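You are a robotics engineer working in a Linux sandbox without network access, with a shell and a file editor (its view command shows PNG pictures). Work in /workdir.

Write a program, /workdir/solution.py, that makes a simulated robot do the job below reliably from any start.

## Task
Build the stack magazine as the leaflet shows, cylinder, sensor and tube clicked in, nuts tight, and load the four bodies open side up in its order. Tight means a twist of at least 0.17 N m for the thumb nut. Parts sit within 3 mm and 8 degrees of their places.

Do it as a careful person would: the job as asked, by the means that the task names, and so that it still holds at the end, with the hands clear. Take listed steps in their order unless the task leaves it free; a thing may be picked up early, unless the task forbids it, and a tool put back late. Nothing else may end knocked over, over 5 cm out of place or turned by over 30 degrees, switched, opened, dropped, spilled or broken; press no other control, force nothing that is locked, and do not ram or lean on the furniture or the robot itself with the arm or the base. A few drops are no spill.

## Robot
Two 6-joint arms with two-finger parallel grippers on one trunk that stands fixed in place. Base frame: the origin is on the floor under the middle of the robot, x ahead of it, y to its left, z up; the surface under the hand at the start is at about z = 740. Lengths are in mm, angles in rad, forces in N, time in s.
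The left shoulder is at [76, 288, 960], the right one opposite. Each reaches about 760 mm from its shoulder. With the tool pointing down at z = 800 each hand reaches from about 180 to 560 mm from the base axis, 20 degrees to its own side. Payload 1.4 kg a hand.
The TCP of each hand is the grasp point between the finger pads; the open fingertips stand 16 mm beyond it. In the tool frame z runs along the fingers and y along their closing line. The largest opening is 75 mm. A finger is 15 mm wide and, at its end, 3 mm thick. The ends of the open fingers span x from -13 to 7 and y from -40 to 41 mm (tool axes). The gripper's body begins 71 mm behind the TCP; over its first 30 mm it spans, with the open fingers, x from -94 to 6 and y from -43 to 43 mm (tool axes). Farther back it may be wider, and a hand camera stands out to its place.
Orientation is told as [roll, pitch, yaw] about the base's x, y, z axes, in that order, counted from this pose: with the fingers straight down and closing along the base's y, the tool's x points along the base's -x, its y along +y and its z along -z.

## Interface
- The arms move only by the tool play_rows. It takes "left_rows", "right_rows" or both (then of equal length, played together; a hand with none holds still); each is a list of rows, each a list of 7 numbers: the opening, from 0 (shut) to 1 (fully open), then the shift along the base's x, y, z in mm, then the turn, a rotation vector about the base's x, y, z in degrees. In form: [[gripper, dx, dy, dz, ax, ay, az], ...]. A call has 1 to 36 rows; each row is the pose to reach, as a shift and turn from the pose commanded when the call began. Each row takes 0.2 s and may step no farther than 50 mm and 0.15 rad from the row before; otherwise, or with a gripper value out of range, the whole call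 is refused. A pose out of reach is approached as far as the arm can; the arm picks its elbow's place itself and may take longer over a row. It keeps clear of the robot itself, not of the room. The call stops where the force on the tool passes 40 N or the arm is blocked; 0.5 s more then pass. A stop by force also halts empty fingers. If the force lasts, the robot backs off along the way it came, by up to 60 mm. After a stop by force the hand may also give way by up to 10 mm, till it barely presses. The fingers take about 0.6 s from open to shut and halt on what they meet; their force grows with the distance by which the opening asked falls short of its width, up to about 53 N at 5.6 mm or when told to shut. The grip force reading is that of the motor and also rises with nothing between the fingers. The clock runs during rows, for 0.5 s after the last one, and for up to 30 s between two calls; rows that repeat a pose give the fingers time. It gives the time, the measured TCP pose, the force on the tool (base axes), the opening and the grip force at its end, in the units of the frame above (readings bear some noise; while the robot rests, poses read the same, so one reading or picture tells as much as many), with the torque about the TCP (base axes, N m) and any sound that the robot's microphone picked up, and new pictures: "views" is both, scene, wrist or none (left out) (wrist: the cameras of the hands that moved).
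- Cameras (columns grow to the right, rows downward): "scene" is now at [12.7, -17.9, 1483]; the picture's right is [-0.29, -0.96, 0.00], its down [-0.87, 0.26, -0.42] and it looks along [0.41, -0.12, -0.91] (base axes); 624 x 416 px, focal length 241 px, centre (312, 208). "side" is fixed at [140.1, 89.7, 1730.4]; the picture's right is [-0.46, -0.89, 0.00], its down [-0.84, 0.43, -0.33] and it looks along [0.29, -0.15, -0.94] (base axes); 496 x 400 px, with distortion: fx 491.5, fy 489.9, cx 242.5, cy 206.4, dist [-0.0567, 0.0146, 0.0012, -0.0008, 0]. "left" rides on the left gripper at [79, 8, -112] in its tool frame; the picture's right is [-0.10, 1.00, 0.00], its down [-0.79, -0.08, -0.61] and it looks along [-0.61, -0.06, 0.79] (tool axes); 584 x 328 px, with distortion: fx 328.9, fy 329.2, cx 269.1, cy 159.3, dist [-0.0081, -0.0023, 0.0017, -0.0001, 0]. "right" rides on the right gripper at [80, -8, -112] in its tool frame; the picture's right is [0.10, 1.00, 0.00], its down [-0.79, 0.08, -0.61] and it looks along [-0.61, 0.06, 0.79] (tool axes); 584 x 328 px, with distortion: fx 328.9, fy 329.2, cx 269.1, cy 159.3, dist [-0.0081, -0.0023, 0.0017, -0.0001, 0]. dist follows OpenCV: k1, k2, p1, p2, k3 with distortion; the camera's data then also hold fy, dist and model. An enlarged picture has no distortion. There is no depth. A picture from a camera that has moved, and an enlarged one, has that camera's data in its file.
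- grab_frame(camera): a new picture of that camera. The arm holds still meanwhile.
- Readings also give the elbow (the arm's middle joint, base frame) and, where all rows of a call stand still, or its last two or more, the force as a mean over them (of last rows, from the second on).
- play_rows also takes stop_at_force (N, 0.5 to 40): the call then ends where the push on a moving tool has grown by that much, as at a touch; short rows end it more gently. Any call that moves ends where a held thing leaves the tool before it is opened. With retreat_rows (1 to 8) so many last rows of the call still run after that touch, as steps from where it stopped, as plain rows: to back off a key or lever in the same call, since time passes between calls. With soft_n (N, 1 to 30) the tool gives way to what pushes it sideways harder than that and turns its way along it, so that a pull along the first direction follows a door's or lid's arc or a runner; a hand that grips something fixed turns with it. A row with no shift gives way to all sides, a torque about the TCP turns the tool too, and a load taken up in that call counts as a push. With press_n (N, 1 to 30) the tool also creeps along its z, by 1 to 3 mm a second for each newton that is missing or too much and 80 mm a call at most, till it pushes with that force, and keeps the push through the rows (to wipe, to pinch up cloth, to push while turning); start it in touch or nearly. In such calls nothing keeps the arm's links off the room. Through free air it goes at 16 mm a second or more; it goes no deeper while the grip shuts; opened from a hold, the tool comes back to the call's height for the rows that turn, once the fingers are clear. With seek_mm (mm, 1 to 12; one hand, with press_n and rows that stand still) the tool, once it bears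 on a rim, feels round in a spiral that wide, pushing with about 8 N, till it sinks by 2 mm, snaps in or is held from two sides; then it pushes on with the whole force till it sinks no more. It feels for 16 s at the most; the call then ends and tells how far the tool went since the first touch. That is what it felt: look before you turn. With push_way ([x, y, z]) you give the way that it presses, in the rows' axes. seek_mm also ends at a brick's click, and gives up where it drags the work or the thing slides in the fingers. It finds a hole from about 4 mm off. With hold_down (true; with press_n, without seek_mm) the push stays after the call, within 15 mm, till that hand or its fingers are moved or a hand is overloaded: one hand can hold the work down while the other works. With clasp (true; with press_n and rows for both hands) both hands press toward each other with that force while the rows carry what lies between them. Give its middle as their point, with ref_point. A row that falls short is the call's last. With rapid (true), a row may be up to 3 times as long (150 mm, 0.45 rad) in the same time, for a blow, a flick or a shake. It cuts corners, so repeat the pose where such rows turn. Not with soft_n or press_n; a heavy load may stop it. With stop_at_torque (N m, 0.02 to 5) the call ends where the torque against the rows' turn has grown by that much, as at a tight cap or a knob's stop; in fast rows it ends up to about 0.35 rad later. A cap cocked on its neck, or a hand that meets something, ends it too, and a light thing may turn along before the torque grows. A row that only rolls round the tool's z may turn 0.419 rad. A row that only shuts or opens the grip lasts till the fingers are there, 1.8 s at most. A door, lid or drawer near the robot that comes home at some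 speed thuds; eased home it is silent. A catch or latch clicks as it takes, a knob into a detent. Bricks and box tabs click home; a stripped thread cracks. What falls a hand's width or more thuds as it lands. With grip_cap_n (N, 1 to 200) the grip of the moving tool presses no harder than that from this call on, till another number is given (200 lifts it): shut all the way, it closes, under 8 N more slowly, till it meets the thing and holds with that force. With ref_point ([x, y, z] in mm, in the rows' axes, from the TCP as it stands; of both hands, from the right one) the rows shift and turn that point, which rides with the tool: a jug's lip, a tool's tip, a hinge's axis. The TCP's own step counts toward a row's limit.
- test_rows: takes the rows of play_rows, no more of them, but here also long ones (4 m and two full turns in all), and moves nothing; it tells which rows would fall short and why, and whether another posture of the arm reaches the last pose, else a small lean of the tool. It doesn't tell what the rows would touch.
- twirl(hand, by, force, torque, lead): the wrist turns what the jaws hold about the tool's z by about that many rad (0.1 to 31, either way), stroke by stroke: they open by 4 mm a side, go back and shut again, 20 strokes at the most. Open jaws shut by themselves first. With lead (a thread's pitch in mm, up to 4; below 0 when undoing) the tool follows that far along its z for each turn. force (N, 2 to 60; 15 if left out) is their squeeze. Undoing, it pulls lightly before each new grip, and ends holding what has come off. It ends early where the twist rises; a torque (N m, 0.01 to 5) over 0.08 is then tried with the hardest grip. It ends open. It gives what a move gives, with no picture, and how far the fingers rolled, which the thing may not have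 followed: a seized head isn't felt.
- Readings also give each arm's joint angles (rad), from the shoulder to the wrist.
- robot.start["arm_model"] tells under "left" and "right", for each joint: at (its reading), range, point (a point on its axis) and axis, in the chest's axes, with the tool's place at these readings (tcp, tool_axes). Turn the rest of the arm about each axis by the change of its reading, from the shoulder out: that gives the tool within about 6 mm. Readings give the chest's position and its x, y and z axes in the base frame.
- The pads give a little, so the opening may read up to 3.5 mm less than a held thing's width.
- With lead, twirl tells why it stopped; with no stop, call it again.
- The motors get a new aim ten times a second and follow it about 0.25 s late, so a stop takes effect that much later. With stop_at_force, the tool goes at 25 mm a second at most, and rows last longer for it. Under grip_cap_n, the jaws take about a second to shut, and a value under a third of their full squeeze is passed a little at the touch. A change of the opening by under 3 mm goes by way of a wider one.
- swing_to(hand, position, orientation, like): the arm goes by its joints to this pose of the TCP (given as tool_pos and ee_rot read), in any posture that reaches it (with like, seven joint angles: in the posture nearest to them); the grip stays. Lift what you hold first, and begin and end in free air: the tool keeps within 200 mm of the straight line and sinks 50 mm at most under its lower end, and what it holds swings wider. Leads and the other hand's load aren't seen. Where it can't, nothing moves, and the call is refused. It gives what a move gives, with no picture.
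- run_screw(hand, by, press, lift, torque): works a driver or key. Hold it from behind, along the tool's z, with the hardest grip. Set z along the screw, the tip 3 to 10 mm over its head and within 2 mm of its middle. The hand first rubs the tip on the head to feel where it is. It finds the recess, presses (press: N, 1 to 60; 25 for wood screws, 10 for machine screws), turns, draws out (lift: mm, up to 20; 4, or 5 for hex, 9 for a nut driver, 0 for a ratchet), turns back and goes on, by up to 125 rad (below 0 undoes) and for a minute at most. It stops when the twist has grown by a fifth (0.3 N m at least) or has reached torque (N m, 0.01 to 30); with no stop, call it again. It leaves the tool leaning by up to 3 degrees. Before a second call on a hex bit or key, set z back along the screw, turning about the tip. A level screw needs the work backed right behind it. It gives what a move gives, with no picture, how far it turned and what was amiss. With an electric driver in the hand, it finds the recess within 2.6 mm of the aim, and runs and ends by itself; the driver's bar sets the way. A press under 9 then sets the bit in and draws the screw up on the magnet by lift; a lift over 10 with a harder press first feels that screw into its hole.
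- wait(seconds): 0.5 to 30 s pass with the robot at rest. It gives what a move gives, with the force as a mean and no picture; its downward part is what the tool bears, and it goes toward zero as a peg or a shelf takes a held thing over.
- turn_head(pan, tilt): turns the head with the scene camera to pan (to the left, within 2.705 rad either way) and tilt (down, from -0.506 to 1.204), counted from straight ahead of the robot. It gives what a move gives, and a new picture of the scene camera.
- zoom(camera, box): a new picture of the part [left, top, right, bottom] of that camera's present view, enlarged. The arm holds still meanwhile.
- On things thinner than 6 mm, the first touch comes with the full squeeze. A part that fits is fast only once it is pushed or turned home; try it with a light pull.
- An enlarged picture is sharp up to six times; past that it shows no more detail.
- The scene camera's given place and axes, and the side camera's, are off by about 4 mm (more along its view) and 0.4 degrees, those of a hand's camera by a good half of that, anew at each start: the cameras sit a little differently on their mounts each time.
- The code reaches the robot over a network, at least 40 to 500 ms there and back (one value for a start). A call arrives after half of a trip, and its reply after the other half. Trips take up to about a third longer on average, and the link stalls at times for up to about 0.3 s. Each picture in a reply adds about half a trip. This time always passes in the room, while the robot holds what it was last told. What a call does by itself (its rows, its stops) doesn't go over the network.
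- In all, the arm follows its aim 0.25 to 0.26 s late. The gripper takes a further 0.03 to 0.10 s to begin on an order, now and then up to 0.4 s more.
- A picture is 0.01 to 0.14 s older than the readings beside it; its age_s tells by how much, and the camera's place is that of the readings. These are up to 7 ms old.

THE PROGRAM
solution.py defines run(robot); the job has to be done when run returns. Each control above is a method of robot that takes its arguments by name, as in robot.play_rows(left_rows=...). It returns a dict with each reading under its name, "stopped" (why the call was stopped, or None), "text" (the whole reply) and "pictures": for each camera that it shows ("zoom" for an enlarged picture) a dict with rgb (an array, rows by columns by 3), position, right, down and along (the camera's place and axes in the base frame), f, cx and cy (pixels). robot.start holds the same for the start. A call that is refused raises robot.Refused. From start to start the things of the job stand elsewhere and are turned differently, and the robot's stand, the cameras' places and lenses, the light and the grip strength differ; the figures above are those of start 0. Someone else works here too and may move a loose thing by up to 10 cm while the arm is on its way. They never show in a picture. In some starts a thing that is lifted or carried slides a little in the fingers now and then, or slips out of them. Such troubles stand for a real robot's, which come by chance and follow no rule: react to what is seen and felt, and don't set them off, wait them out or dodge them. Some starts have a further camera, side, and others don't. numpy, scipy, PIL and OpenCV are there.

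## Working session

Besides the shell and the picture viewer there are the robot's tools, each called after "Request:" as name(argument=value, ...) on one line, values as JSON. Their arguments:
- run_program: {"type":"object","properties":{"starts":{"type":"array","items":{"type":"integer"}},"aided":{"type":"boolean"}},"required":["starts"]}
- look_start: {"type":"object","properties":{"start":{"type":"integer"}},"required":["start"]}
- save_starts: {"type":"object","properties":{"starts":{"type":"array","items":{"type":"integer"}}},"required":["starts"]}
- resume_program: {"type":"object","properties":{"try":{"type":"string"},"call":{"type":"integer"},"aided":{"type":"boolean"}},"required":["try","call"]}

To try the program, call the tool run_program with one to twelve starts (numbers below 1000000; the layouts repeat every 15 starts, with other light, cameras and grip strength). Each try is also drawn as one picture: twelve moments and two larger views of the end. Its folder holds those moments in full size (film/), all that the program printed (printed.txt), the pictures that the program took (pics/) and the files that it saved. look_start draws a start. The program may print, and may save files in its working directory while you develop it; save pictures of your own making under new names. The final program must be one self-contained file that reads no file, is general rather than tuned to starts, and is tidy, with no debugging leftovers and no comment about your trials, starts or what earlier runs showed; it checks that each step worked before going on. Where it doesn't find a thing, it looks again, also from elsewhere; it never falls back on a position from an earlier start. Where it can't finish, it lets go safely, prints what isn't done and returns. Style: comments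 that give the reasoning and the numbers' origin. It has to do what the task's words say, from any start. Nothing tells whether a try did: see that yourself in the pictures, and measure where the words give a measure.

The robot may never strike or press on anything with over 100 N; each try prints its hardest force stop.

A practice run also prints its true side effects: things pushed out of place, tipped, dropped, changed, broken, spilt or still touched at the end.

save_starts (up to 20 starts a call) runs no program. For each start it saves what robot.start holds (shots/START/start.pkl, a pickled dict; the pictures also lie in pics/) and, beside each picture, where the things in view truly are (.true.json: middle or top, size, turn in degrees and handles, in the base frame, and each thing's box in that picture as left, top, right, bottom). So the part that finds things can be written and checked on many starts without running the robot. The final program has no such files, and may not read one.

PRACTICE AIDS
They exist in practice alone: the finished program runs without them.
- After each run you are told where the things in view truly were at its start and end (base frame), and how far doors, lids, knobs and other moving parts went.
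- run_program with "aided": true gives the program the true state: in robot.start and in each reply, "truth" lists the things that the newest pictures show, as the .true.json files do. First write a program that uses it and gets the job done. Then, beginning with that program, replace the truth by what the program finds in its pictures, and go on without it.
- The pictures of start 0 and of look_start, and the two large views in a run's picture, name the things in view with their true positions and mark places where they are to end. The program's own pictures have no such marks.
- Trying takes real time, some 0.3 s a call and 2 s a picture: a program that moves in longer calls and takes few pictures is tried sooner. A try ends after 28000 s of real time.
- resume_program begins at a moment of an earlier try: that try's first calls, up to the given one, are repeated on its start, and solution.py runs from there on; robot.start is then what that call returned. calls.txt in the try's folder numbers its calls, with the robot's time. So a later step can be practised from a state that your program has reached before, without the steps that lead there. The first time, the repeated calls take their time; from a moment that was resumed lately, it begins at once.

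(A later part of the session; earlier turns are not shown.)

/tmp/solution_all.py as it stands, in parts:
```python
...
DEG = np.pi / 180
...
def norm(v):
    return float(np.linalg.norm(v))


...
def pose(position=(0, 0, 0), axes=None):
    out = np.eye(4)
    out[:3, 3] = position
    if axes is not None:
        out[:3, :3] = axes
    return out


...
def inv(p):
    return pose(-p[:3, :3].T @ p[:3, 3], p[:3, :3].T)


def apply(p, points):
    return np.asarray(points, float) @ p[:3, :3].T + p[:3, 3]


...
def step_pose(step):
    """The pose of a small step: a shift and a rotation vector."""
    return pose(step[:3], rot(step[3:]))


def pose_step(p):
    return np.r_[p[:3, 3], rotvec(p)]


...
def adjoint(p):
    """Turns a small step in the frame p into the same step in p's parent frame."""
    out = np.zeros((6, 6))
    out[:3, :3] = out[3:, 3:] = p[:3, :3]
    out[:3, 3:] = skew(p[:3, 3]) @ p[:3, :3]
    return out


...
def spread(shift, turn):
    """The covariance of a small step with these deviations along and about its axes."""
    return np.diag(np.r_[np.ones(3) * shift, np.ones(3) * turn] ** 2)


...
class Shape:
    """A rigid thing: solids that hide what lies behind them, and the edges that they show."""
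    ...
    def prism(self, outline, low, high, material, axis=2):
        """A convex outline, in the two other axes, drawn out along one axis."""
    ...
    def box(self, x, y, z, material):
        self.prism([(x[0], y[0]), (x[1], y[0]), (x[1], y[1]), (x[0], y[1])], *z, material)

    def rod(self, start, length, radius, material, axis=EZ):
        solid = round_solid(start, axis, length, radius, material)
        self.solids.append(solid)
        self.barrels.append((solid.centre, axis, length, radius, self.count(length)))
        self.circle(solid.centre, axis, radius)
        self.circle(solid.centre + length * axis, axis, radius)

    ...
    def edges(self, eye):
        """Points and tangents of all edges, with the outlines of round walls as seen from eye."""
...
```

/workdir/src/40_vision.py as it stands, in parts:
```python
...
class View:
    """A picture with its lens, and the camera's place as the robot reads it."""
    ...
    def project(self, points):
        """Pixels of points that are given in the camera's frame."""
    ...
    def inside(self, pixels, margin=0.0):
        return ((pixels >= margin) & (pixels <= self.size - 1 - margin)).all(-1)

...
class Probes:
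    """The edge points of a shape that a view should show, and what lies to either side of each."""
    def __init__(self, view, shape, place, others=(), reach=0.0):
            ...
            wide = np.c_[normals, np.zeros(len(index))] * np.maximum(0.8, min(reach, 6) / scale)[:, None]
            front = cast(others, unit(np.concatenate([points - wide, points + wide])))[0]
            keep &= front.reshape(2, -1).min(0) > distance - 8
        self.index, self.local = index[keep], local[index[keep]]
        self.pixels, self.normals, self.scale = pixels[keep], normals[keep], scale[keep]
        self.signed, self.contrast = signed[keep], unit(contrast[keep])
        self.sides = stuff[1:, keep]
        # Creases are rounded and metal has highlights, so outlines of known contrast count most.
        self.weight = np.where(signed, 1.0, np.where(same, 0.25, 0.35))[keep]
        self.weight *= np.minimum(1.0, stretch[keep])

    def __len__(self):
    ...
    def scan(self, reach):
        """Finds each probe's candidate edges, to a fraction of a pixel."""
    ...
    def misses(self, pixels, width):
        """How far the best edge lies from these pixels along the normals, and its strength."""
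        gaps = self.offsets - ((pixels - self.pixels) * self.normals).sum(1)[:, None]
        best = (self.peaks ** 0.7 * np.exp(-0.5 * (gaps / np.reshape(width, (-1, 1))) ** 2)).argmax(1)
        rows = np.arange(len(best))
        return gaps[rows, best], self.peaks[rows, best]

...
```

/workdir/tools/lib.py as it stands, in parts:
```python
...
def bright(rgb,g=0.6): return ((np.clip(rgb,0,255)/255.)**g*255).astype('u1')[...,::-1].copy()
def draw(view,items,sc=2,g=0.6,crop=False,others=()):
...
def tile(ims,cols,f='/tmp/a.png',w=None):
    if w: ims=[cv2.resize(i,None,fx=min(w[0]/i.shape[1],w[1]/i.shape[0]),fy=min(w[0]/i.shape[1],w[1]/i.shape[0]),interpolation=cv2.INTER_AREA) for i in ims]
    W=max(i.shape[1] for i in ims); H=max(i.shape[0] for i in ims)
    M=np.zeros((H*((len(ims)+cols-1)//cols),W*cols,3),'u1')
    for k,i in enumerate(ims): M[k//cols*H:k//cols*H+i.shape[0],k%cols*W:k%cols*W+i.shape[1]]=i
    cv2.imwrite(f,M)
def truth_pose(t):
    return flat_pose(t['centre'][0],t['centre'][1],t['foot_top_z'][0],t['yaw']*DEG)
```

View /tmp/a.png

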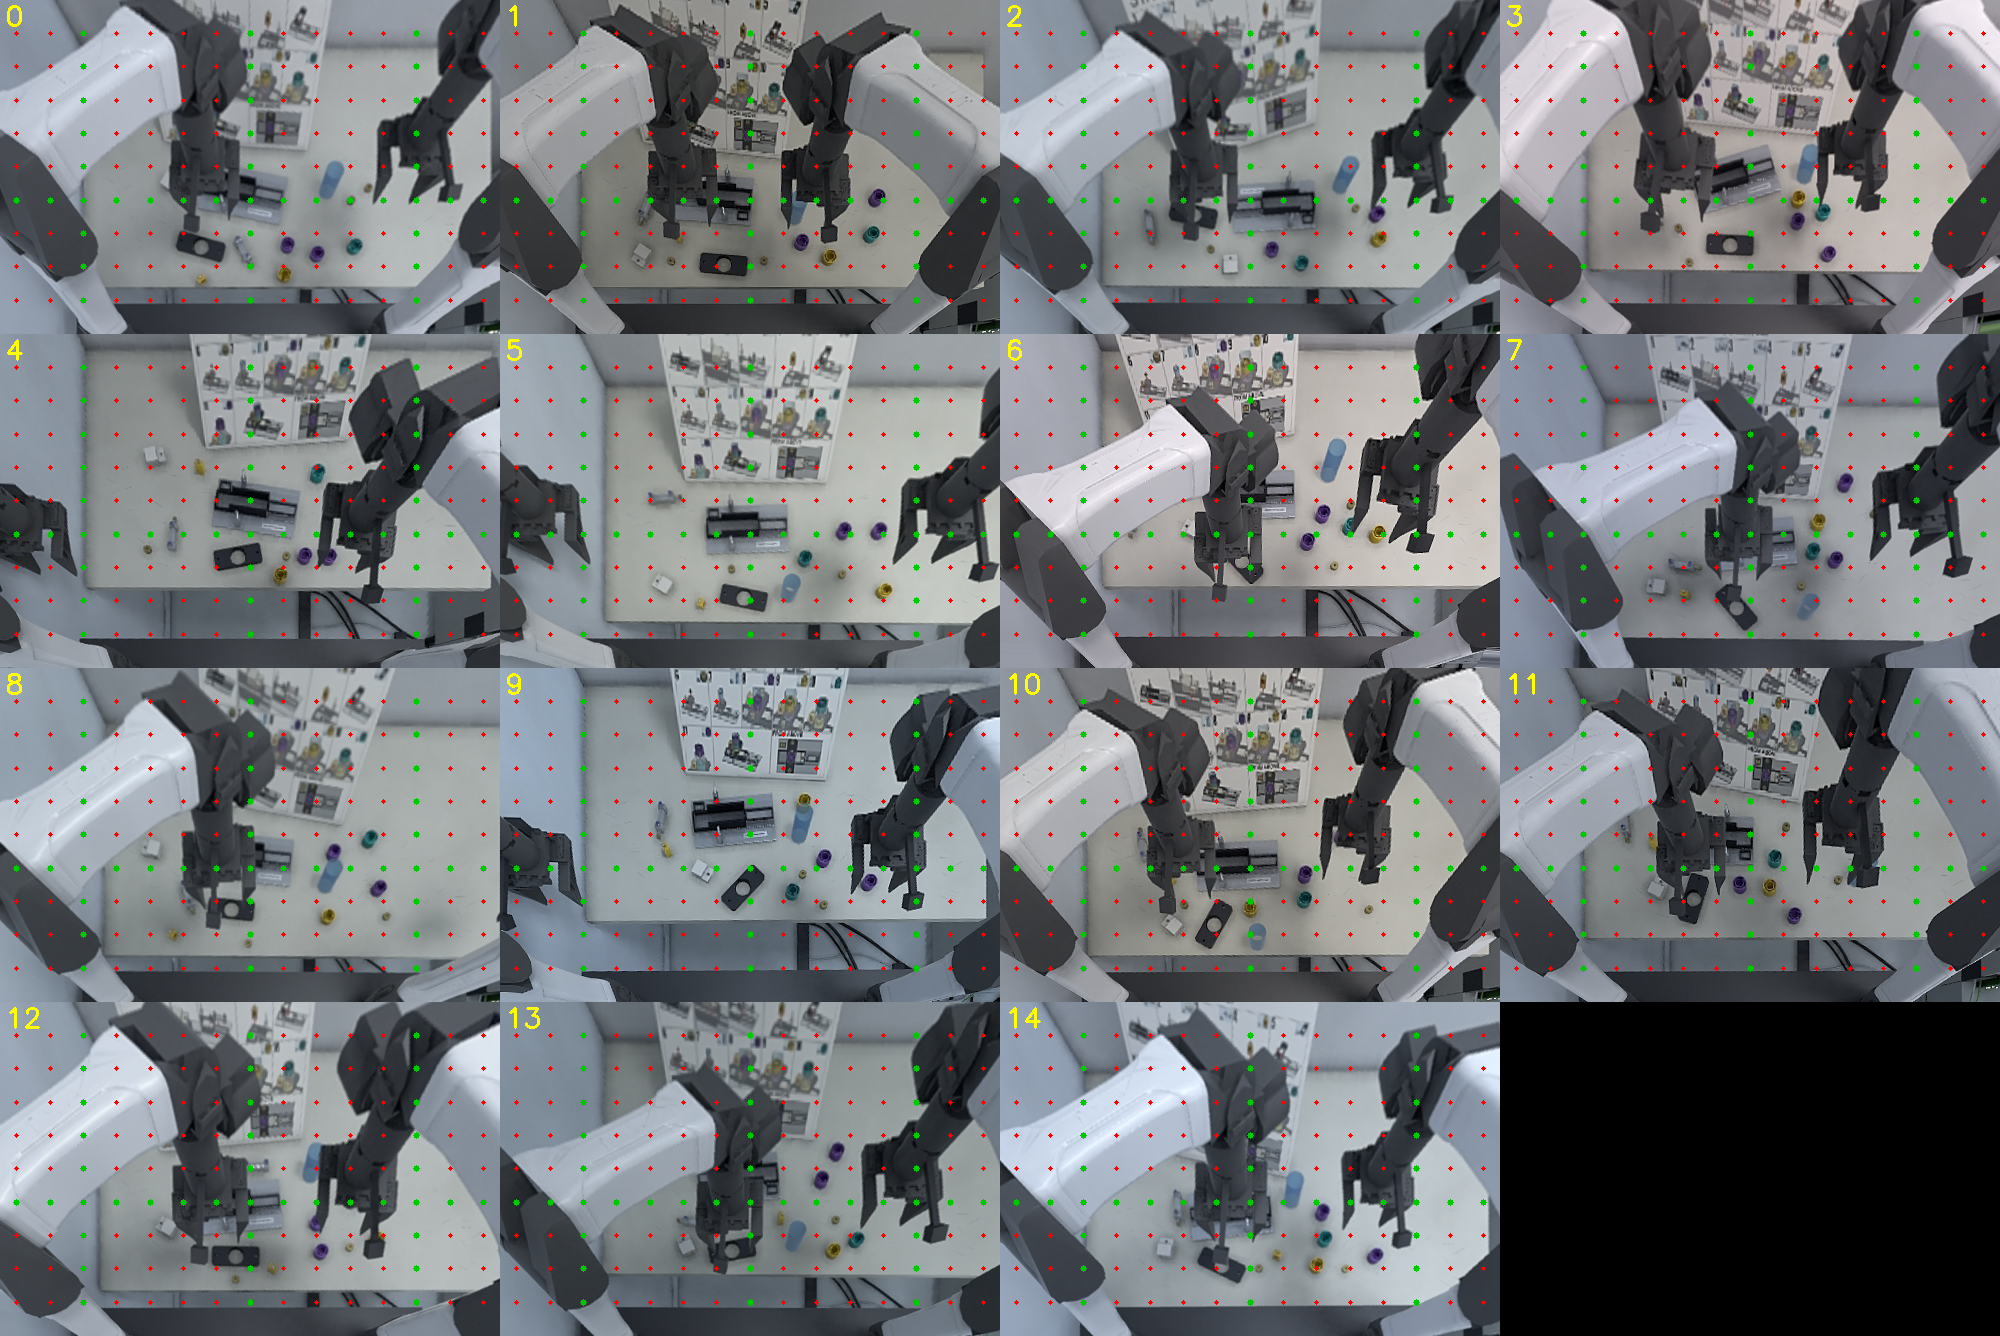

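```bash
cd /workdir
cat >> src/40_vision.py <<'EOF'


def best_shift(view, probes, reach):
    """The shift in the picture, up to reach pixels, that lays the probes on the most edges."""
    stride = max(1.5, reach / 22)
    smooth = cv2.GaussianBlur(view.rgb, (0, 0), 0.8 * stride)
    slope = np.stack([cv2.Sobel(smooth, -1, 1, 0), cv2.Sobel(smooth, -1, 0, 1)], -1) * stride / 8
    steps = np.arange(-round(reach / stride), round(reach / stride) + 1) * stride
    shifts = np.stack(np.meshgrid(steps, steps), -1).reshape(-1, 2)
    score = np.zeros(len(shifts))
    chosen = np.arange(0, len(probes), max(1, len(probes) // 250))
    for k in chosen:
        at = np.rint(probes.pixels[k] + shifts).astype(int)
        seen = view.inside(at)
        across = slope[at[seen, 1], at[seen, 0]] @ probes.normals[k]
        s = across @ probes.contrast[k] if probes.signed[k] else np.linalg.norm(across, axis=1)
        score[seen] += probes.weight[k] * np.tanh(s / 20)  # a strong edge counts no more than a fair one
    return shifts[score.argmax()], score.max() / probes.weight[chosen].sum()


class Fit:
    """A shape's pose in the camera's frame, fitted to views that share the camera's place.

    guess and cov are the prior: a pose, and the covariance of a small step in the shape's frame.
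    others(place) lists what else is in sight. support is the share of the edges that was found.
    """

    def __init__(self, views, shape, guess, cov, others=lambda place: (), start=None):
        self.views, self.shape, self.guess, self.others = views, shape, guess, others
        self.prior = np.linalg.inv(cov)
        self.place = guess if start is None else start
        self.information, self.support, self.length = np.zeros((6, 6)), 0.0, 0.0

    def solve(self, slopes, gaps, weights):
        offset = pose_step(inv(self.guess) @ self.place)
        self.information = slopes.T @ (slopes * weights[:, None])
        step = np.linalg.solve(self.information + self.prior,
                               slopes.T @ (gaps * weights) - self.prior @ offset)
        self.place = self.place @ step_pose(step)

    def search(self, reach):
        """Moves the shape as far as reach pixels across the first view, to its best match."""
        view = self.views[0]
        probes = Probes(view, self.shape, self.place, self.others(self.place))
        if len(probes) >= 8:
            shift, _ = best_shift(view, probes, reach)
            for _ in range(2):
                moved = view.project(apply(self.place, probes.local)) - probes.pixels
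                self.solve(probes.slopes(self.place), ((shift - moved) * probes.normals).sum(1),
                           np.full(len(probes), 4.0 / len(probes)))
        return self

    def refine(self, widths):
        """Draws the shape onto the edges that lie within each of these widths (mm) in turn."""
        for width in widths:
            sets = [Probes(v, self.shape, self.place, self.others(self.place), 4) for v in self.views]
            self.probes = sets = [p for p in sets if len(p)]
            if sum(map(len, sets)) < 8:
                self.support = self.length = 0.0
                break
            for p in sets:
                p.scan(int(min(40, 2.5 * width * np.median(p.scale) + 3)))
            for _ in range(3):
                slopes, gaps, weights, found = [], [], [], []
                for p in sets:
                    pixels = p.view.project(apply(self.place, p.local))
                    band = np.maximum(width * p.scale, 0.8)
                    gap, strength = p.misses(pixels, band)
                    trust = strength / (strength + 6) / (1 + (gap / (0.7 * band)) ** 2) ** 2
                    # An edge is good to about 0.3 pixels, the model to 0.15 mm.
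                    variance = 0.3 ** 2 + (max(0.15, 0.3 * width) * p.scale) ** 2
                    slopes.append(p.slopes(self.place))
                    gaps.append(gap)
                    weights.append(p.weight * trust / variance / 6)  # neighbours share their errors
                    found.append((strength > 0) & (np.abs(gap) < np.maximum(0.6 * p.scale, 1.0)))
                self.solve(*map(np.concatenate, (slopes, gaps, weights)))
            counts = np.concatenate([p.weight ** 2 for p in sets])
            self.support = float(counts @ np.concatenate(found) / counts.sum())
            self.length = float(counts @ np.concatenate(found) * self.shape.spacing / len(sets))
        return self

    @property
    def cov(self):
        return np.linalg.inv(self.information + self.prior)
EOF
cat > tools/params.py <<'EOF'
# parametric models for measuring
def base_shape(p):
    s=Shape(3.0); g=lambda *k:[p[x] for x in k]
    t,fl=g('t','floor')
    s.box((-122,122),(-70,70),(0,t),'metal')
    s.box((p['sx0'],p['sx1']),(-p['sy'],p['sy']),(t,fl),'metal')
    for k in (-1,1):
        y=sorted((k*p['wi'],k*p['wo']))
        s.box((p['hx0'],p['hx1']),y,(fl,p['hz']),'black')
        s.box((p['lx0'],p['hx0']),y,(fl,p['lz']),'black')
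        s.rod((p['px'],k*p['py'],t),p['pz']-t,p['pr'],'metal')
        s.rod((p['px'],k*p['py'],p['pz']),p['stz']-p['pz'],p['str'],'metal')
    s.box((p['ex0'],p['ex1']),(-p['ey'],p['ey']),(fl,p['ez']),'black')
    s.box((p['bx0'],p['bx1']),(-p['wi'],p['wi']),(fl,p['bz']),'black')
    s.box((p['qx0'],p['qx1']),(-p['qy'],p['qy']),(fl,p['qz']),'metal')
    pocket(s,(p['cx0'],p['cx1']),(-p['cy'],p['cy']),p['qz'],p['cz'],p['cw'],p['cc'],p['cd'])
    pocket(s,(p['nx0'],p['nx1']),(p['ny0'],p['ny1']),t,p['nz'],p['nw'],p['cc'],p['cd'])
    s.box((p['ax0'],p['ax1']),(p['ay0'],p['ay1']),(t,t+0.05),'label')
    return s
def pocket(s,x,y,z0,z1,w,c,d):
    for axis,span,ends in ((0,x,y),(1,(y[0]-w,y[1]+w),x)):
        for e,k in zip(ends,(-1,1)):
            s.prism([(e,z0),(e+k*w,z0),(e+k*w,z1),(e+k*c,z1),(e,z1-d)],*span,'black',axis)
BASE=dict(t=6,floor=8,sx0=-122,sx1=121,sy=29,wi=21,wo=29,hx0=-75,hx1=37,hz=35,lx0=-122,lz=14,px=-47,py=55,pz=36,pr=8,stz=61,str=3,
  ex0=-122,ex1=-116,ey=21,ez=15,bx0=32,bx1=37,bz=20,qx0=38,qx1=121,qy=15,qz=13,cx0=42,cx1=116,cy=11.5,cz=19,cw=4,cc=1.5,cd=2,
  nx0=-112,nx1=-87,ny0=38,ny1=55,nz=13,nw=4,ax0=26,ax1=96,ay0=-56,ay1=-40)
def dataset(runs,name):
    out=[]
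    for run in runs:
        s,log=pickle.load(open(glob.glob(f'/workdir/runs/{run}/log.pkl')[0],'rb'))
        last=s
        for n,k,r in log:
            if 'left_tool_pos' in r: last=r
            if n=='grab_frame' and k['camera']!='scene':
                h=k['camera']; what=r.get('what') or (run.startswith('004') and [t for t in r['truth'] if 'base' in t['name']] or [None])[0]
                cur=None
                if what and name in what['name']:
                    c=[t for t in r['truth'] if t['name']==what['name']]
                    if c: what=min(c,key=lambda t:norm(np.subtract(t['centre'],what['centre'])))
                    cur=dict(views=[View(r['pictures'][h])],hand=h,truth=truth_pose(what),width=last[h+'_gripper_width'],run=run,last=last,
                      mount=inv(pose(s['arm_model'][h]['tcp']+np.array([0,0,960.]),np.array(s['arm_model'][h]['tool_axes']).T))@View(s['pictures'][h]).pose)
                    out.append(cur)
            if n=='zoom' and k['camera']!='scene' and cur: cur['views'].append(View(r['pictures']['zoom']))
    return out
def finger_shape(k):
    s=Shape(2.0)
    s.prism([(0,16),(3*k,16),(32*k,-58),(0,-58)],-9,8,'finger',0)
    s.prism([(-9,16),(-9,-58),(-70,-58)],*sorted((0,12*k)),'finger',1)
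    return s
FING={k:finger_shape(k) for k in (-1,1)}
PALM=Shape(5); PALM.box((-104,10),(-70,70),(-85,-57),'finger')
def hand_items(mount,width):
    T=inv(mount)
    return [(FING[k],T@pose((0,k*width/2,0))) for k in (-1,1)]+[(PALM,T)]
def hand_prior(d,place,shift=6,turn=4*DEG):
    A=adjoint(inv(place)@inv(d['mount'])@pose((-20,0,-80)))
    return A@spread(shift,turn)@A.T
EOF
cat > /tmp/f.py <<'EOF'
exec(open('/workdir/tools/lib.py').read()); exec(open('/workdir/tools/params.py').read())
import time
D=dataset(['007_start14','004_start12'],'base'); sh=base_shape(BASE); print(len(D))
ims=[]
for d in D:
    t0=time.time()
    g=inv(d['views'][0].pose)@d['truth']; oth=hand_items(d['mount'],d['width'])
    f=Fit(d['views'][:1],sh,g,hand_prior(d,g),lambda p:oth).search(45).refine([4,3,2,1.5,1])
    d['place']=f.place
    E=inv(d['views'][0].pose@inv(d['mount']))@d['truth']@inv(f.place)@inv(d['mount'])
    print(d['hand'],round(f.support,2),pose_step(E)[:3],pose_step(E)[3:]/DEG,round(time.time()-t0,2))
    ims.append(draw(d['views'][0],[(sh,f.place)],1.5,others=oth))
tile(ims[0:4]+ims[14:16],2)
pickle.dump([d['place'] for d in D],open('/tmp/base_places.pkl','wb'))
EOF
python3 /tmp/f.py
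```

```text
39
left 0.71 [ 1.53  4.23 -6.36] [-0.67 -1.52  0.83] 0.3
left 0.63 [-2.87  4.89 -7.07] [-0.3   1.78 -0.48] 0.25
left 0.76 [-1.21 -2.18  0.17] [ 0.27 -1.65  0.1 ] 0.22
left 0.72 [-3.2   4.47  1.39] [-1.6   0.13  0.35] 0.29
left 0.71 [-2.93  3.82  0.38] [-1.11 -1.44  0.71] 0.29
left 0.88 [-1.04  1.82 -4.76] [-1.29  1.6   0.41] 0.27
left 0.88 [-3.12  3.44 -4.23] [-1.42  0.9   0.47] 0.25
left 0.61 [ 0.06  2.14 -1.88] [-0.93  1.94  1.08] 0.27
left 0.67 [-2.73  3.9  -3.72] [-0.61 -0.14  0.57] 0.27
left 0.7 [-2.85  4.58 -8.93] [-0.04  0.71  0.38] 0.26
left 0.56 [ 3.19  2.68 -1.37] [-0.87  1.59  1.09] 0.28
left 0.67 [-3.74  3.52 -2.53] [-0.61  0.61  0.81] 0.31
left 0.83 [-3.93  2.89 -4.25] [-1.16  1.15  0.57] 0.24
left 0.61 [ 2.92 -4.74 -3.91] [-1.1  -2.51 -0.34] 0.31
right 0.29 [ 0.11 -6.95 -0.92] [1.94 3.86 0.38] 0.29
right 0.4 [ -6.61   0.42 -11.05] [ 1.24 -1.42 -2.15] 0.24
right 0.75 [-0.68 -1.38  0.27] [ 3.74  0.53 -5.1 ] 0.29
right 0.83 [-8.88  0.01 -6.01] [ 2.48 -1.99 -3.68] 0.24
right 0.74 [-5.31  2.71 -9.79] [ 1.21 -1.07 -3.07] 0.27
right 0.59 [-1.55 -0.8  -7.8 ] [ 5.39  0.15 -1.94] 0.32
right 0.71 [ 6.16 10.28 -6.63] [-0.89 -2.6  -3.56] 0.31
right 0.74 [-0.77 10.14 -5.05] [ 0.21 -1.41 -3.6 ] 0.27
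right 0.76 [ -3.52 -10.37 -12.67] [ 3.71  2.73 -2.72] 0.34
right 0.76 [-4.07  2.43 -7.85] [-0.04 -1.83 -3.03] 0.28
right 0.76 [-3.26  7.   -6.06] [ 0.55 -0.95 -3.62] 0.28
right 0.75 [  1.9   13.25 -11.73] [-0.71 -1.16 -3.26] 0.27
right 0.69 [  6.54  10.25 -10.36] [-2.02 -3.65 -3.74] 0.34
right 0.66 [  4.06   8.01 -11.51] [-1.63 -4.46 -3.13] 0.34
left 0.68 [ 0.38 -1.64 -7.71] [-0.13  2.94 -1.96] 0.35
left 0.64 [ 2.04  0.8  -3.05] [ 0.27  1.88 -1.87] 0.35
left 0.69 [ 1.45 -4.74  1.45] [-1.07  1.91 -2.28] 0.35
left 0.71 [ 0.69 -4.2   3.55] [-1.26  0.95 -2.5 ] 0.37
left 0.83 [ 4.68 -2.61  1.49] [ 1.03 -0.54 -1.6 ] 0.33
left 0.82 [ 2.16 -2.73  1.36] [ 1.05  0.35 -1.59] 0.25
left 0.8 [ 0.9  -2.35  1.47] [ 1.12  0.32 -1.57] 0.26
left 0.65 [10.21 -1.49 -1.68] [ 2.16 -0.52 -0.1 ] 0.27
left 0.75 [ 6.35 -6.19 -2.06] [ 0.61  1.72 -0.84] 0.27
left 0.67 [ 3.17 -6.74  2.68] [-1.03 -0.24 -1.59] 0.28
left 0.69 [ 2.11 -2.35 -0.28] [-0.42  2.55 -1.29] 0.32
```

View /tmp/a.png

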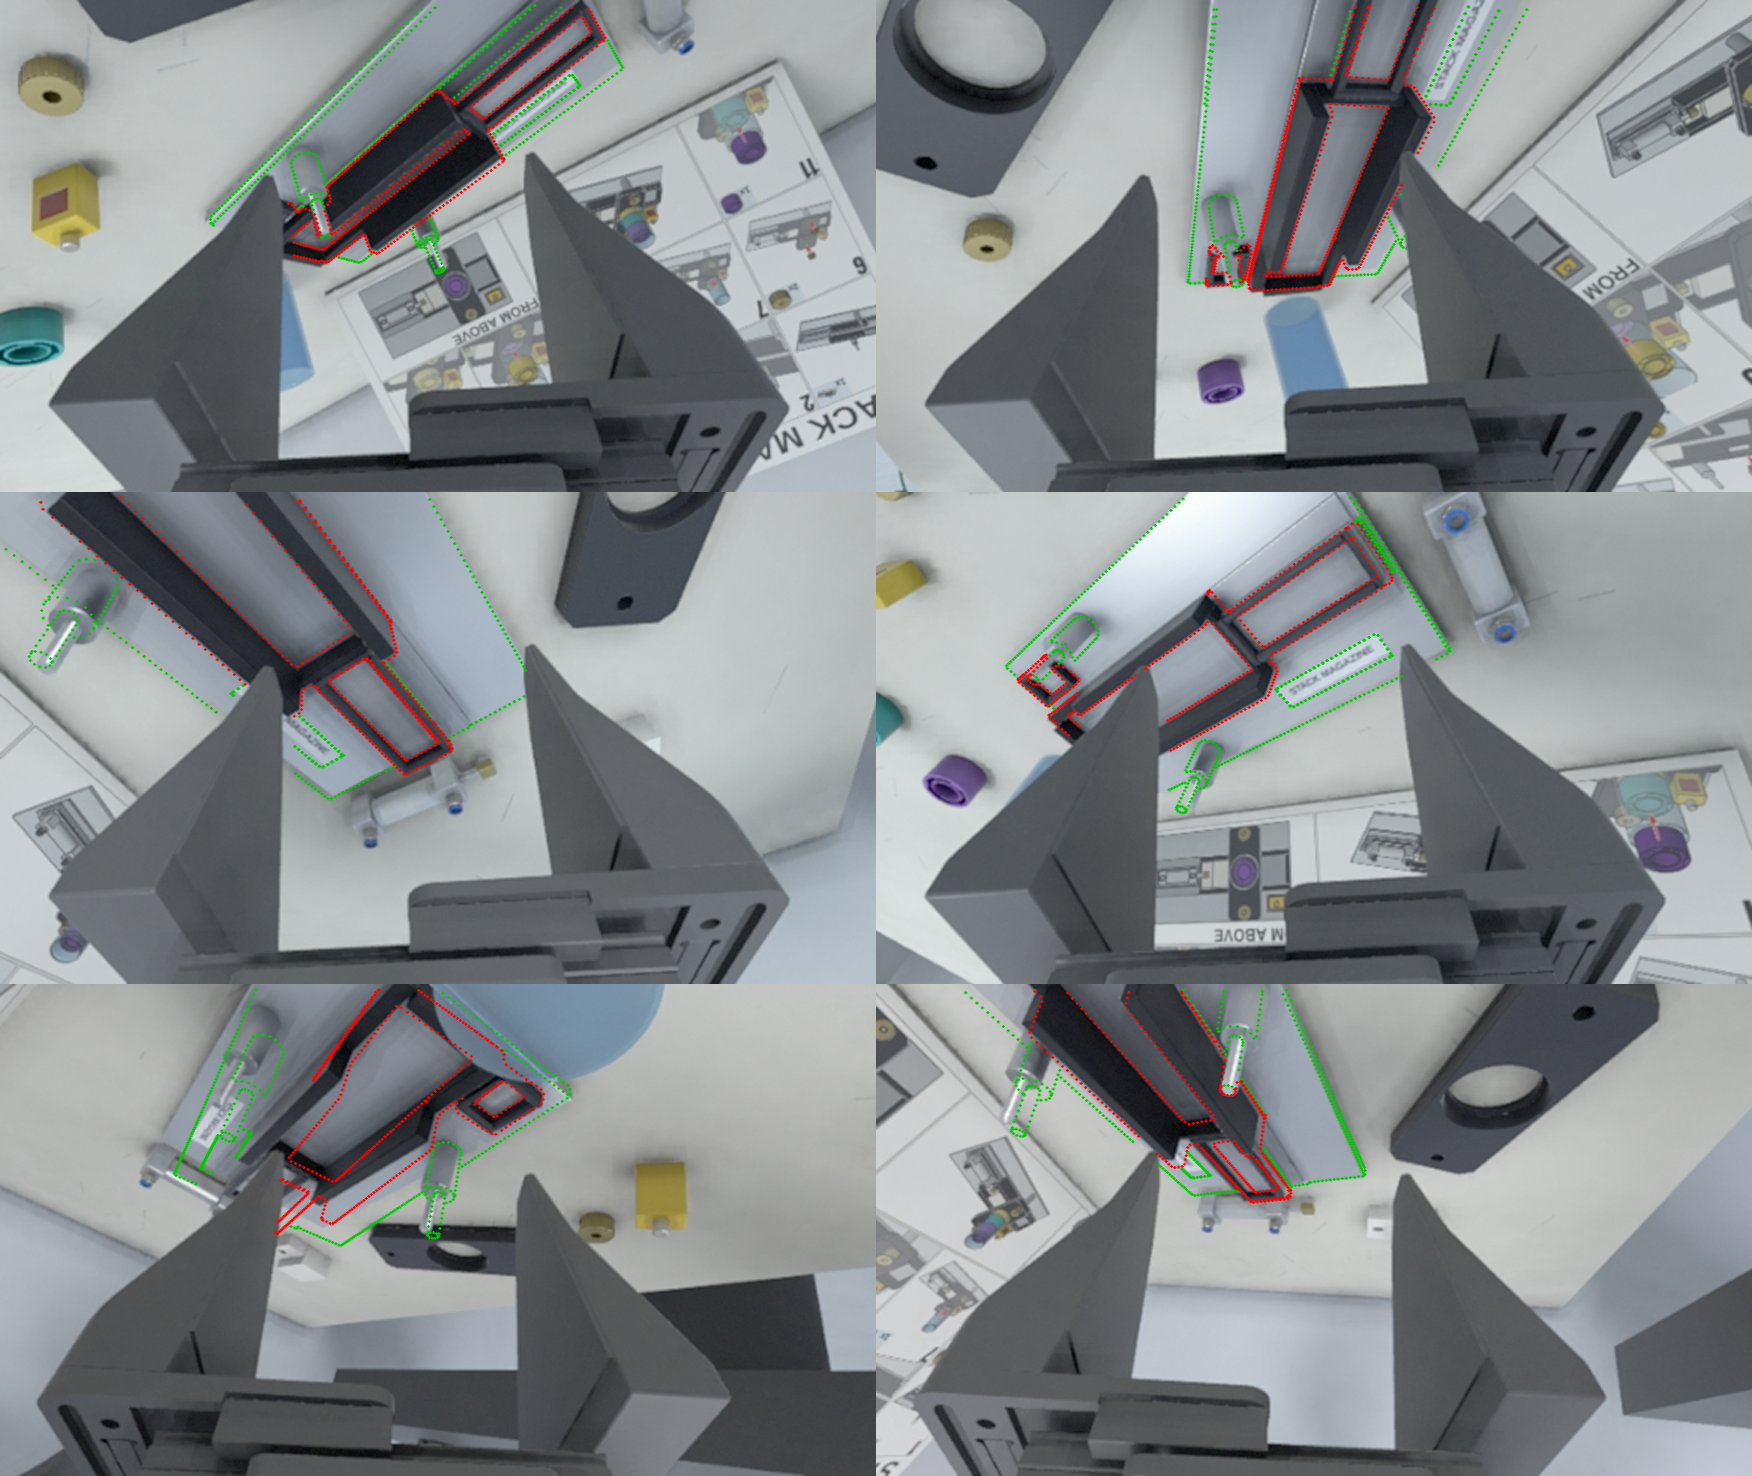

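```bash
cd /workdir; sed -i '/self.counts = None/d' src/20_shapes.py; cat >> tools/params.py <<'EOF'
def bundle(D,make,P,widths,fixed=(),psig=2.0,oth=None,quiet=False):
    keys=[k for k in P if k not in fixed]; P=dict(P); P0=dict(P); n=len(keys)
    for width in widths:
        sh=make(P); per=[]
        for k in keys:
            for e in (1e-3,-1e-3):
                s2=make({**P,k:P[k]+e})
                if len(s2.points)==len(sh.points) and [b[4] for b in s2.barrels]==[b[4] for b in sh.barrels]: break
            per.append((s2,e))
        H=np.eye(n)/psig**2; g=np.array([P0[k]-P[k] for k in keys])/psig**2; back=[]; sup=[]
        for d in D:
            o=oth(d) if oth else hand_items(d['mount'],d['width'])
            guess=inv(d['views'][0].pose)@d['truth']
            f=Fit(d['views'],sh,guess,d.get('cov',None) if 'cov' in d else hand_prior(d,guess),lambda p:o,start=d['place']).refine([width]); d['place']=f.place; d['support']=f.support; sup.append(f.support)
            if f.support<0.45: continue
            eye=inv(f.place)[:3,3]; base=sh.edges(eye)[0]; dP=np.stack([(s2.edges(eye)[0]-base)/e for s2,e in per],-1)
            A=[];r=[];w=[]
            for p in f.probes:
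                px=p.view.project(apply(f.place,p.local)); band=np.maximum(width*p.scale,0.8)
                gap,st=p.misses(px,band); J=p.slopes(f.place)
                A.append(np.c_[J,np.einsum('ni,nik->nk',J[:,:3],dP[p.index])]); r.append(gap)
                w.append(p.weight*st/(st+6)/(1+(gap/(.7*band))**2)**2/(0.09+(0.15*p.scale)**2)/6)
            A,r,w=map(np.concatenate,(A,r,w)); M=A.T@(A*w[:,None]); b=A.T@(r*w); M[:6,:6]+=f.prior; b[:6]-=f.prior@pose_step(inv(guess)@f.place)
            K=np.linalg.solve(M[:6,:6],M[:6,6:]); H+=M[6:,6:]-M[6:,:6]@K; g+=b[6:]-K.T@b[:6]; back.append((d,K))
        st=np.linalg.solve(H,g)
        for d,K in back: d['place']=d['place']@step_pose(-K@st)
        for k,x in zip(keys,st): P[k]+=x
        if not quiet: print(width,'support',np.round(np.mean(sup),3),len(back),'max step',keys[np.abs(st).argmax()],np.abs(st).max().round(2),flush=True)
    sd=np.sqrt(np.diag(np.linalg.inv(H)))
    print(', '.join(f'{k}={P[k]:.2f}'+(f'(+-{s:.1f})' if s>0.15 else '') for k,s in zip(keys,sd)))
    return P
EOF
cat > /tmp/f.py <<'EOF'
exec(open('/workdir/tools/lib.py').read()); exec(open('/workdir/tools/params.py').read())
D=dataset(['007_start14','004_start12'],'base')
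for d,p in zip(D,pickle.load(open('/tmp/base_places.pkl','rb'))): d['place']=p
P=bundle(D,base_shape,{**BASE,'ax0':28,'ax1':98,'ex0':-124,'ez':17},[2.5,2,2,1.5,1.5,1,1,0.7,0.7,0.5,0.5])
pickle.dump((P,[d['place'] for d in D]),open('/tmp/base_fit.pkl','wb'))
print([round(d['support'],2) for d in D])
sh=base_shape(P)
tile([draw(D[i]['views'][j],[(sh,D[i]['place'])],1.6,others=hand_items(D[i]['mount'],75)) for i,j in ((3,1),(5,1),(29,2),(32,2),(28,1),(24,1))],2)
EOF
time python3 /tmp/f.py
```

```text
2.5 support 0.658 36 max step stz 2.83
2 support 0.804 38 max step qy 1.45
2 support 0.847 38 max step qy 1.17
1.5 support 0.873 38 max step qy 0.68
1.5 support 0.896 38 max step py 0.55
1 support 0.908 38 max step py 0.27
1 support 0.91 38 max step sx0 0.22
0.7 support 0.912 38 max step qx0 0.15
0.7 support 0.913 38 max step sx0 0.13
0.5 support 0.914 38 max step sx0 0.38
0.5 support 0.913 38 max step sx0 0.2
t=1.96, floor=6.39, sx0=-118.72(+-0.3), sx1=118.06(+-0.2), sy=26.77, wi=21.51, wo=28.98, hx0=-74.26, hx1=35.39, hz=31.39, lx0=-120.70, lz=13.27, px=-45.39, py=58.46, pz=31.86, pr=7.87, stz=56.27, str=2.95, ex0=-120.88, ex1=-114.10, ey=20.86, ez=17.47, bx0=31.83, bx1=35.60, bz=17.47, qx0=37.86(+-1.5), qx1=121.51(+-0.2), qy=11.59, qz=12.21, cx0=39.87, cx1=113.36, cy=11.58, cz=18.58, cw=4.02, cc=1.14, cd=1.64, nx0=-111.57, nx1=-86.19, ny0=37.80, ny1=55.08, nz=9.55, nw=3.84, ax0=25.21, ax1=95.97, ay0=-55.64, ay1=-41.39
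[0.95, 0.95, 0.97, 0.88, 0.85, 0.95, 0.96, 0.87, 0.9, 0.93, 0.84, 0.92, 0.95, 0.91, 0.43, 0.95, 0.93, 0.92, 0.98, 0.93, 0.95, 0.96, 0.87, 0.97, 0.98, 0.95, 0.96, 0.91, 0.93, 0.95, 0.95, 0.96, 0.89, 0.81, 0.87, 0.91, 0.97, 0.88, 0.95]
real	0m43.036s
user	1m16.755s
sys	0m0.241s
```

View /tmp/a.png

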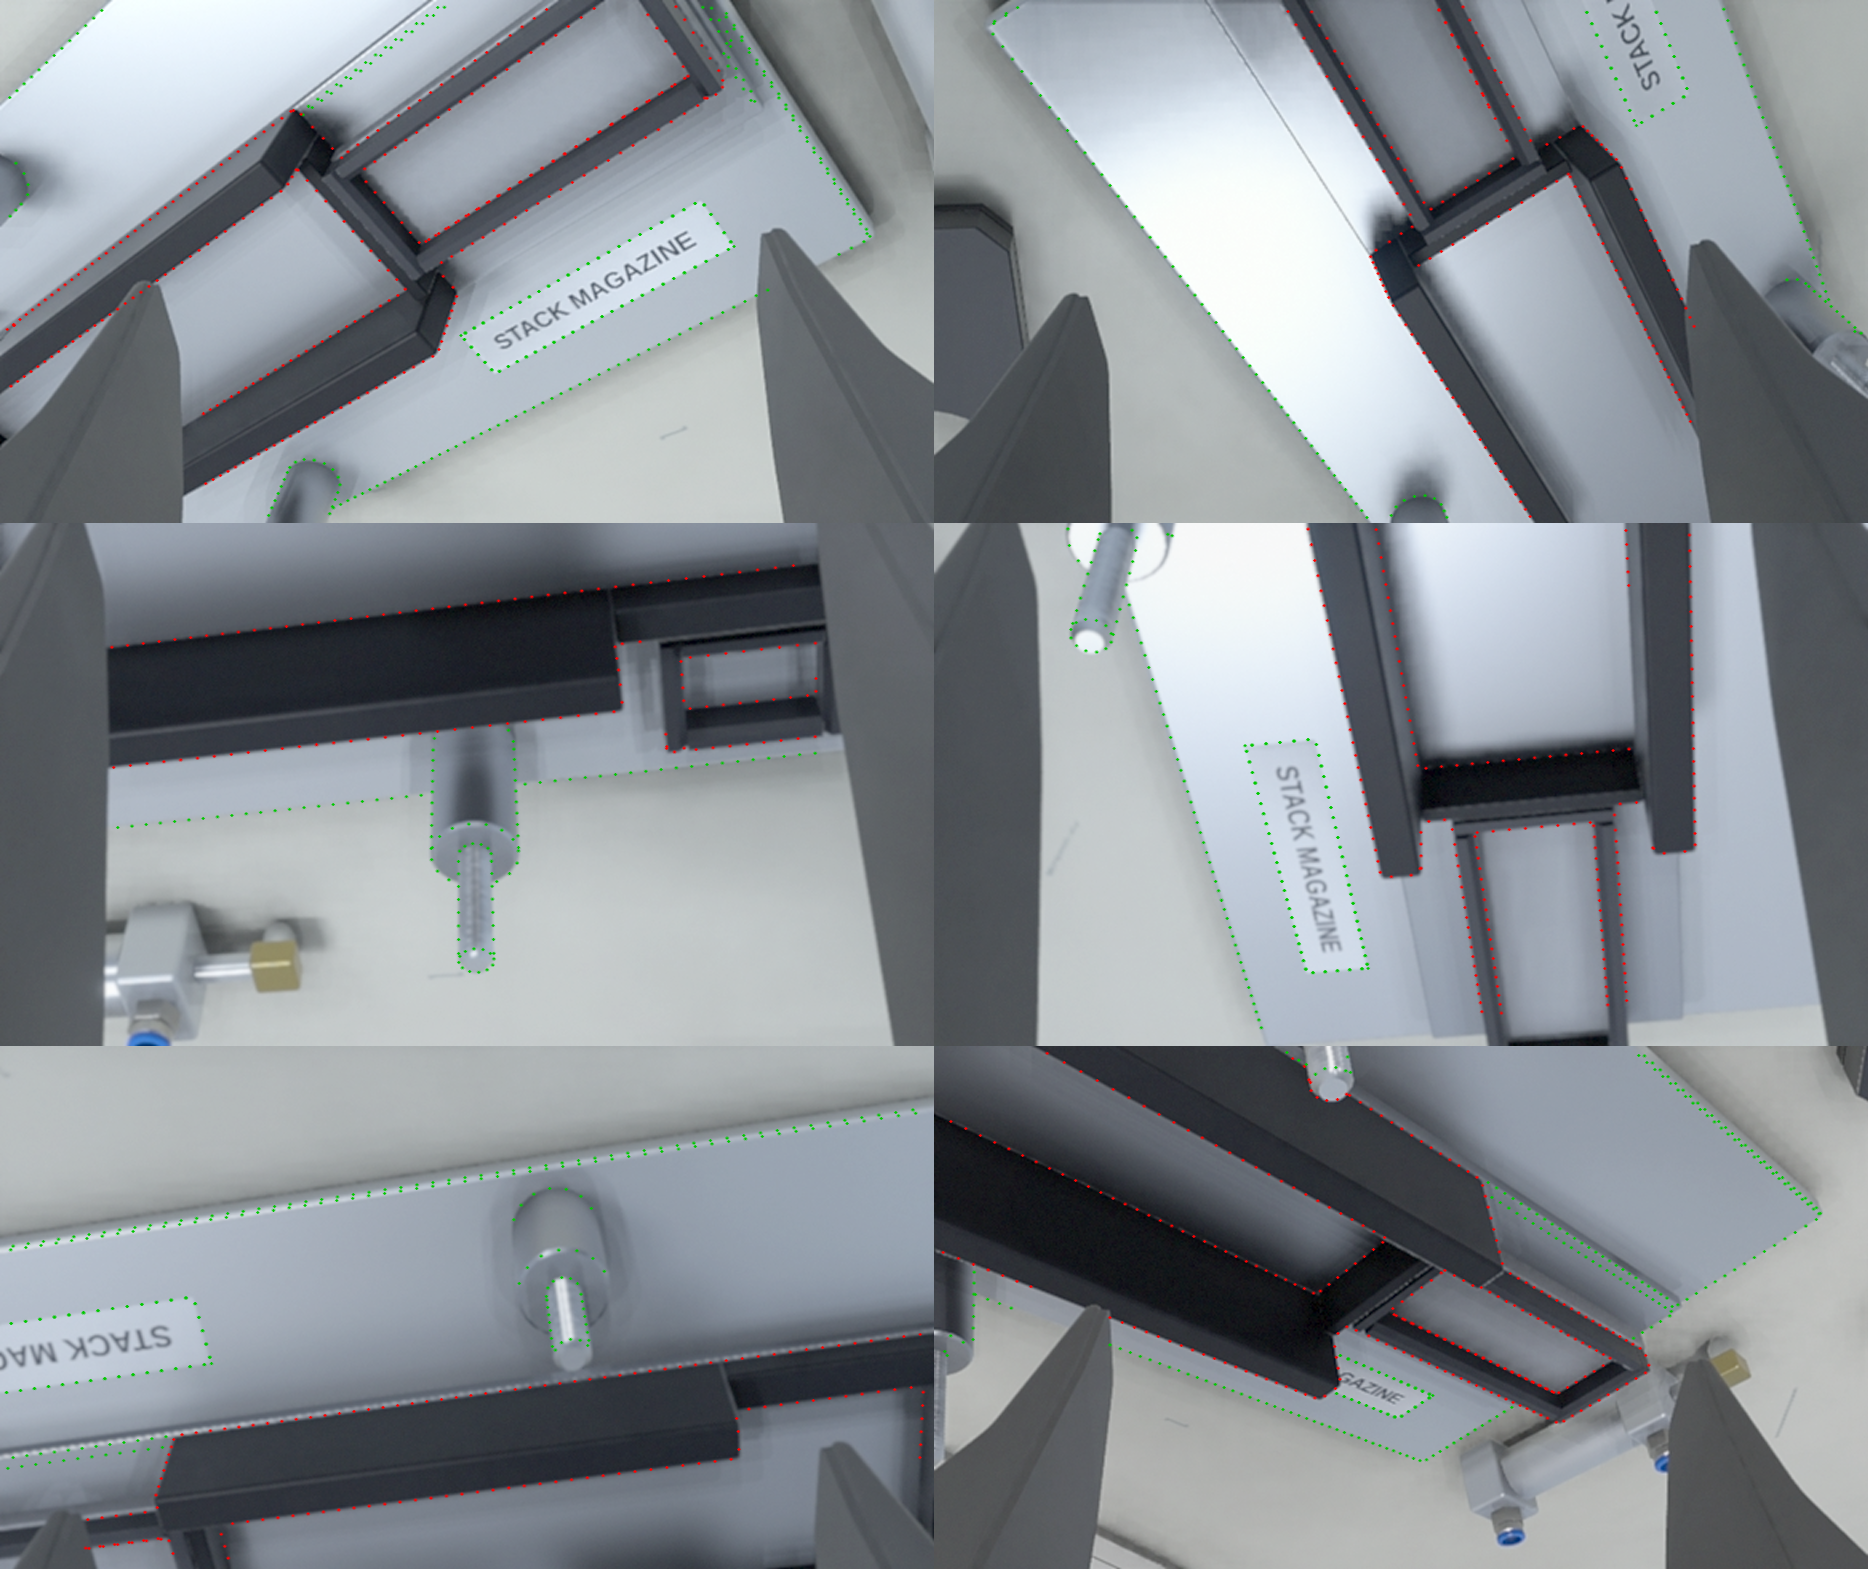

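```bash
cd /workdir; python3 - <<'EOF'
import re
s=open('src/40_vision.py').read()
s=s.replace("""        self.weight = np.where(signed, 1.0, np.where(same, 0.25, 0.35))[keep]
        self.weight *= np.minimum(1.0, stretch[keep])
""","""        # Where a wall meets a floor, its shadow smears the edge.
        weight = np.where(signed, 1.0, np.where(same, 0.25, 0.35)) * np.minimum(1.0, stretch)
        corner = ~same & (depth[1:] < distance + 1.5 + 3 / scale).all(0)
        corner &= (faces[1] * faces[2]).sum(1) < 0.8
        self.weight = (weight * np.where(corner, 0.4, 1.0))[keep]
""")
open('src/40_vision.py','w').write(s)
s=open('tools/params.py').read()
s=s.replace("s.box((-122,122),(-70,70),(0,t),'metal')","s.box((-p['X'],p['X']),(-p['Y'],p['Y']),(0,t),'metal')")
open('tools/params.py','w').write(s)
EOF
export OMP_NUM_THREADS=1 OPENBLAS_NUM_THREADS=1
cat > /tmp/f.py <<'EOF'
exec(open('/workdir/tools/lib.py').read()); exec(open('/workdir/tools/params.py').read())
D=dataset(['007_start14','004_start12'],'base')
P,pl=pickle.load(open('/tmp/base_fit.pkl','rb'))
for d,p in zip(D,pl): d['place']=p@pose((0,0,-6))
D.pop(14)
for k in 't floor hz lz pz stz ez bz qz cz nz'.split(): P[k]+=6
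P.update(t=8,floor=10.5,sy=30,sx0=-120,sx1=120,X=122,Y=70,py=58,qy=15.5,qx0=36,qx1=117)
P=bundle(D,base_shape,P,[1,1,0.7,0.7,0.5,0.5,0.4,0.4],fixed=('py','t','qx0','sx0'),psig=4)
pickle.dump((P,[d['place'] for d in D]),open('/tmp/base_fit2.pkl','wb'))
sh=base_shape(P)
tile([draw(D[i]['views'][j],[(sh,D[i]['place'])],1.6,others=hand_items(D[i]['mount'],75)) for i,j in ((3,1),(23,1))],2)
ims=[]
for name in ('pusher','bridge','feed','sensor','body','tube'):
    for d in dataset(['007_start14'],name if name!='tube' else 'stack tube')[:4]:
        v=d['views'][1]; u=v.project(apply(inv(v.pose),d['truth'][:3,3]))
        ims.append(bright(v.rgb,0.75)[:,60:524])
tile(ims,4,'/tmp/b.png')
EOF
python3 /tmp/f.py
```

```text
1 support 0.88 38 max step sx1 0.8
1 support 0.872 38 max step sx1 0.86
0.7 support 0.898 38 max step sx1 0.48
0.7 support 0.905 38 max step sx1 0.19
0.5 support 0.913 38 max step sx1 0.1
0.5 support 0.917 38 max step sx1 0.09
0.4 support 0.921 38 max step sy 0.09
0.4 support 0.926 38 max step sy 0.11
floor=12.47, sx1=117.31(+-0.2), sy=28.99, wi=21.27, wo=28.71, hx0=-73.72, hx1=35.02, hz=37.19, lx0=-119.84, lz=19.14, px=-45.09, pz=37.58, pr=7.86, stz=61.75, str=2.97, ex0=-119.97, ex1=-113.29, ey=20.68, ez=23.38, bx0=31.63, bx1=35.23, bz=23.39, qx1=116.72(+-0.2), qy=15.45, qz=18.25, cx0=39.48, cx1=112.32, cy=11.41, cz=24.55, cw=4.03, cc=1.17, cd=1.75, nx0=-110.64, nx1=-85.63, ny0=37.52, ny1=54.44, nz=15.45, nw=3.92, ax0=24.96, ax1=95.15, ay0=-55.11, ay1=-40.99, X=121.28, Y=69.09
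```

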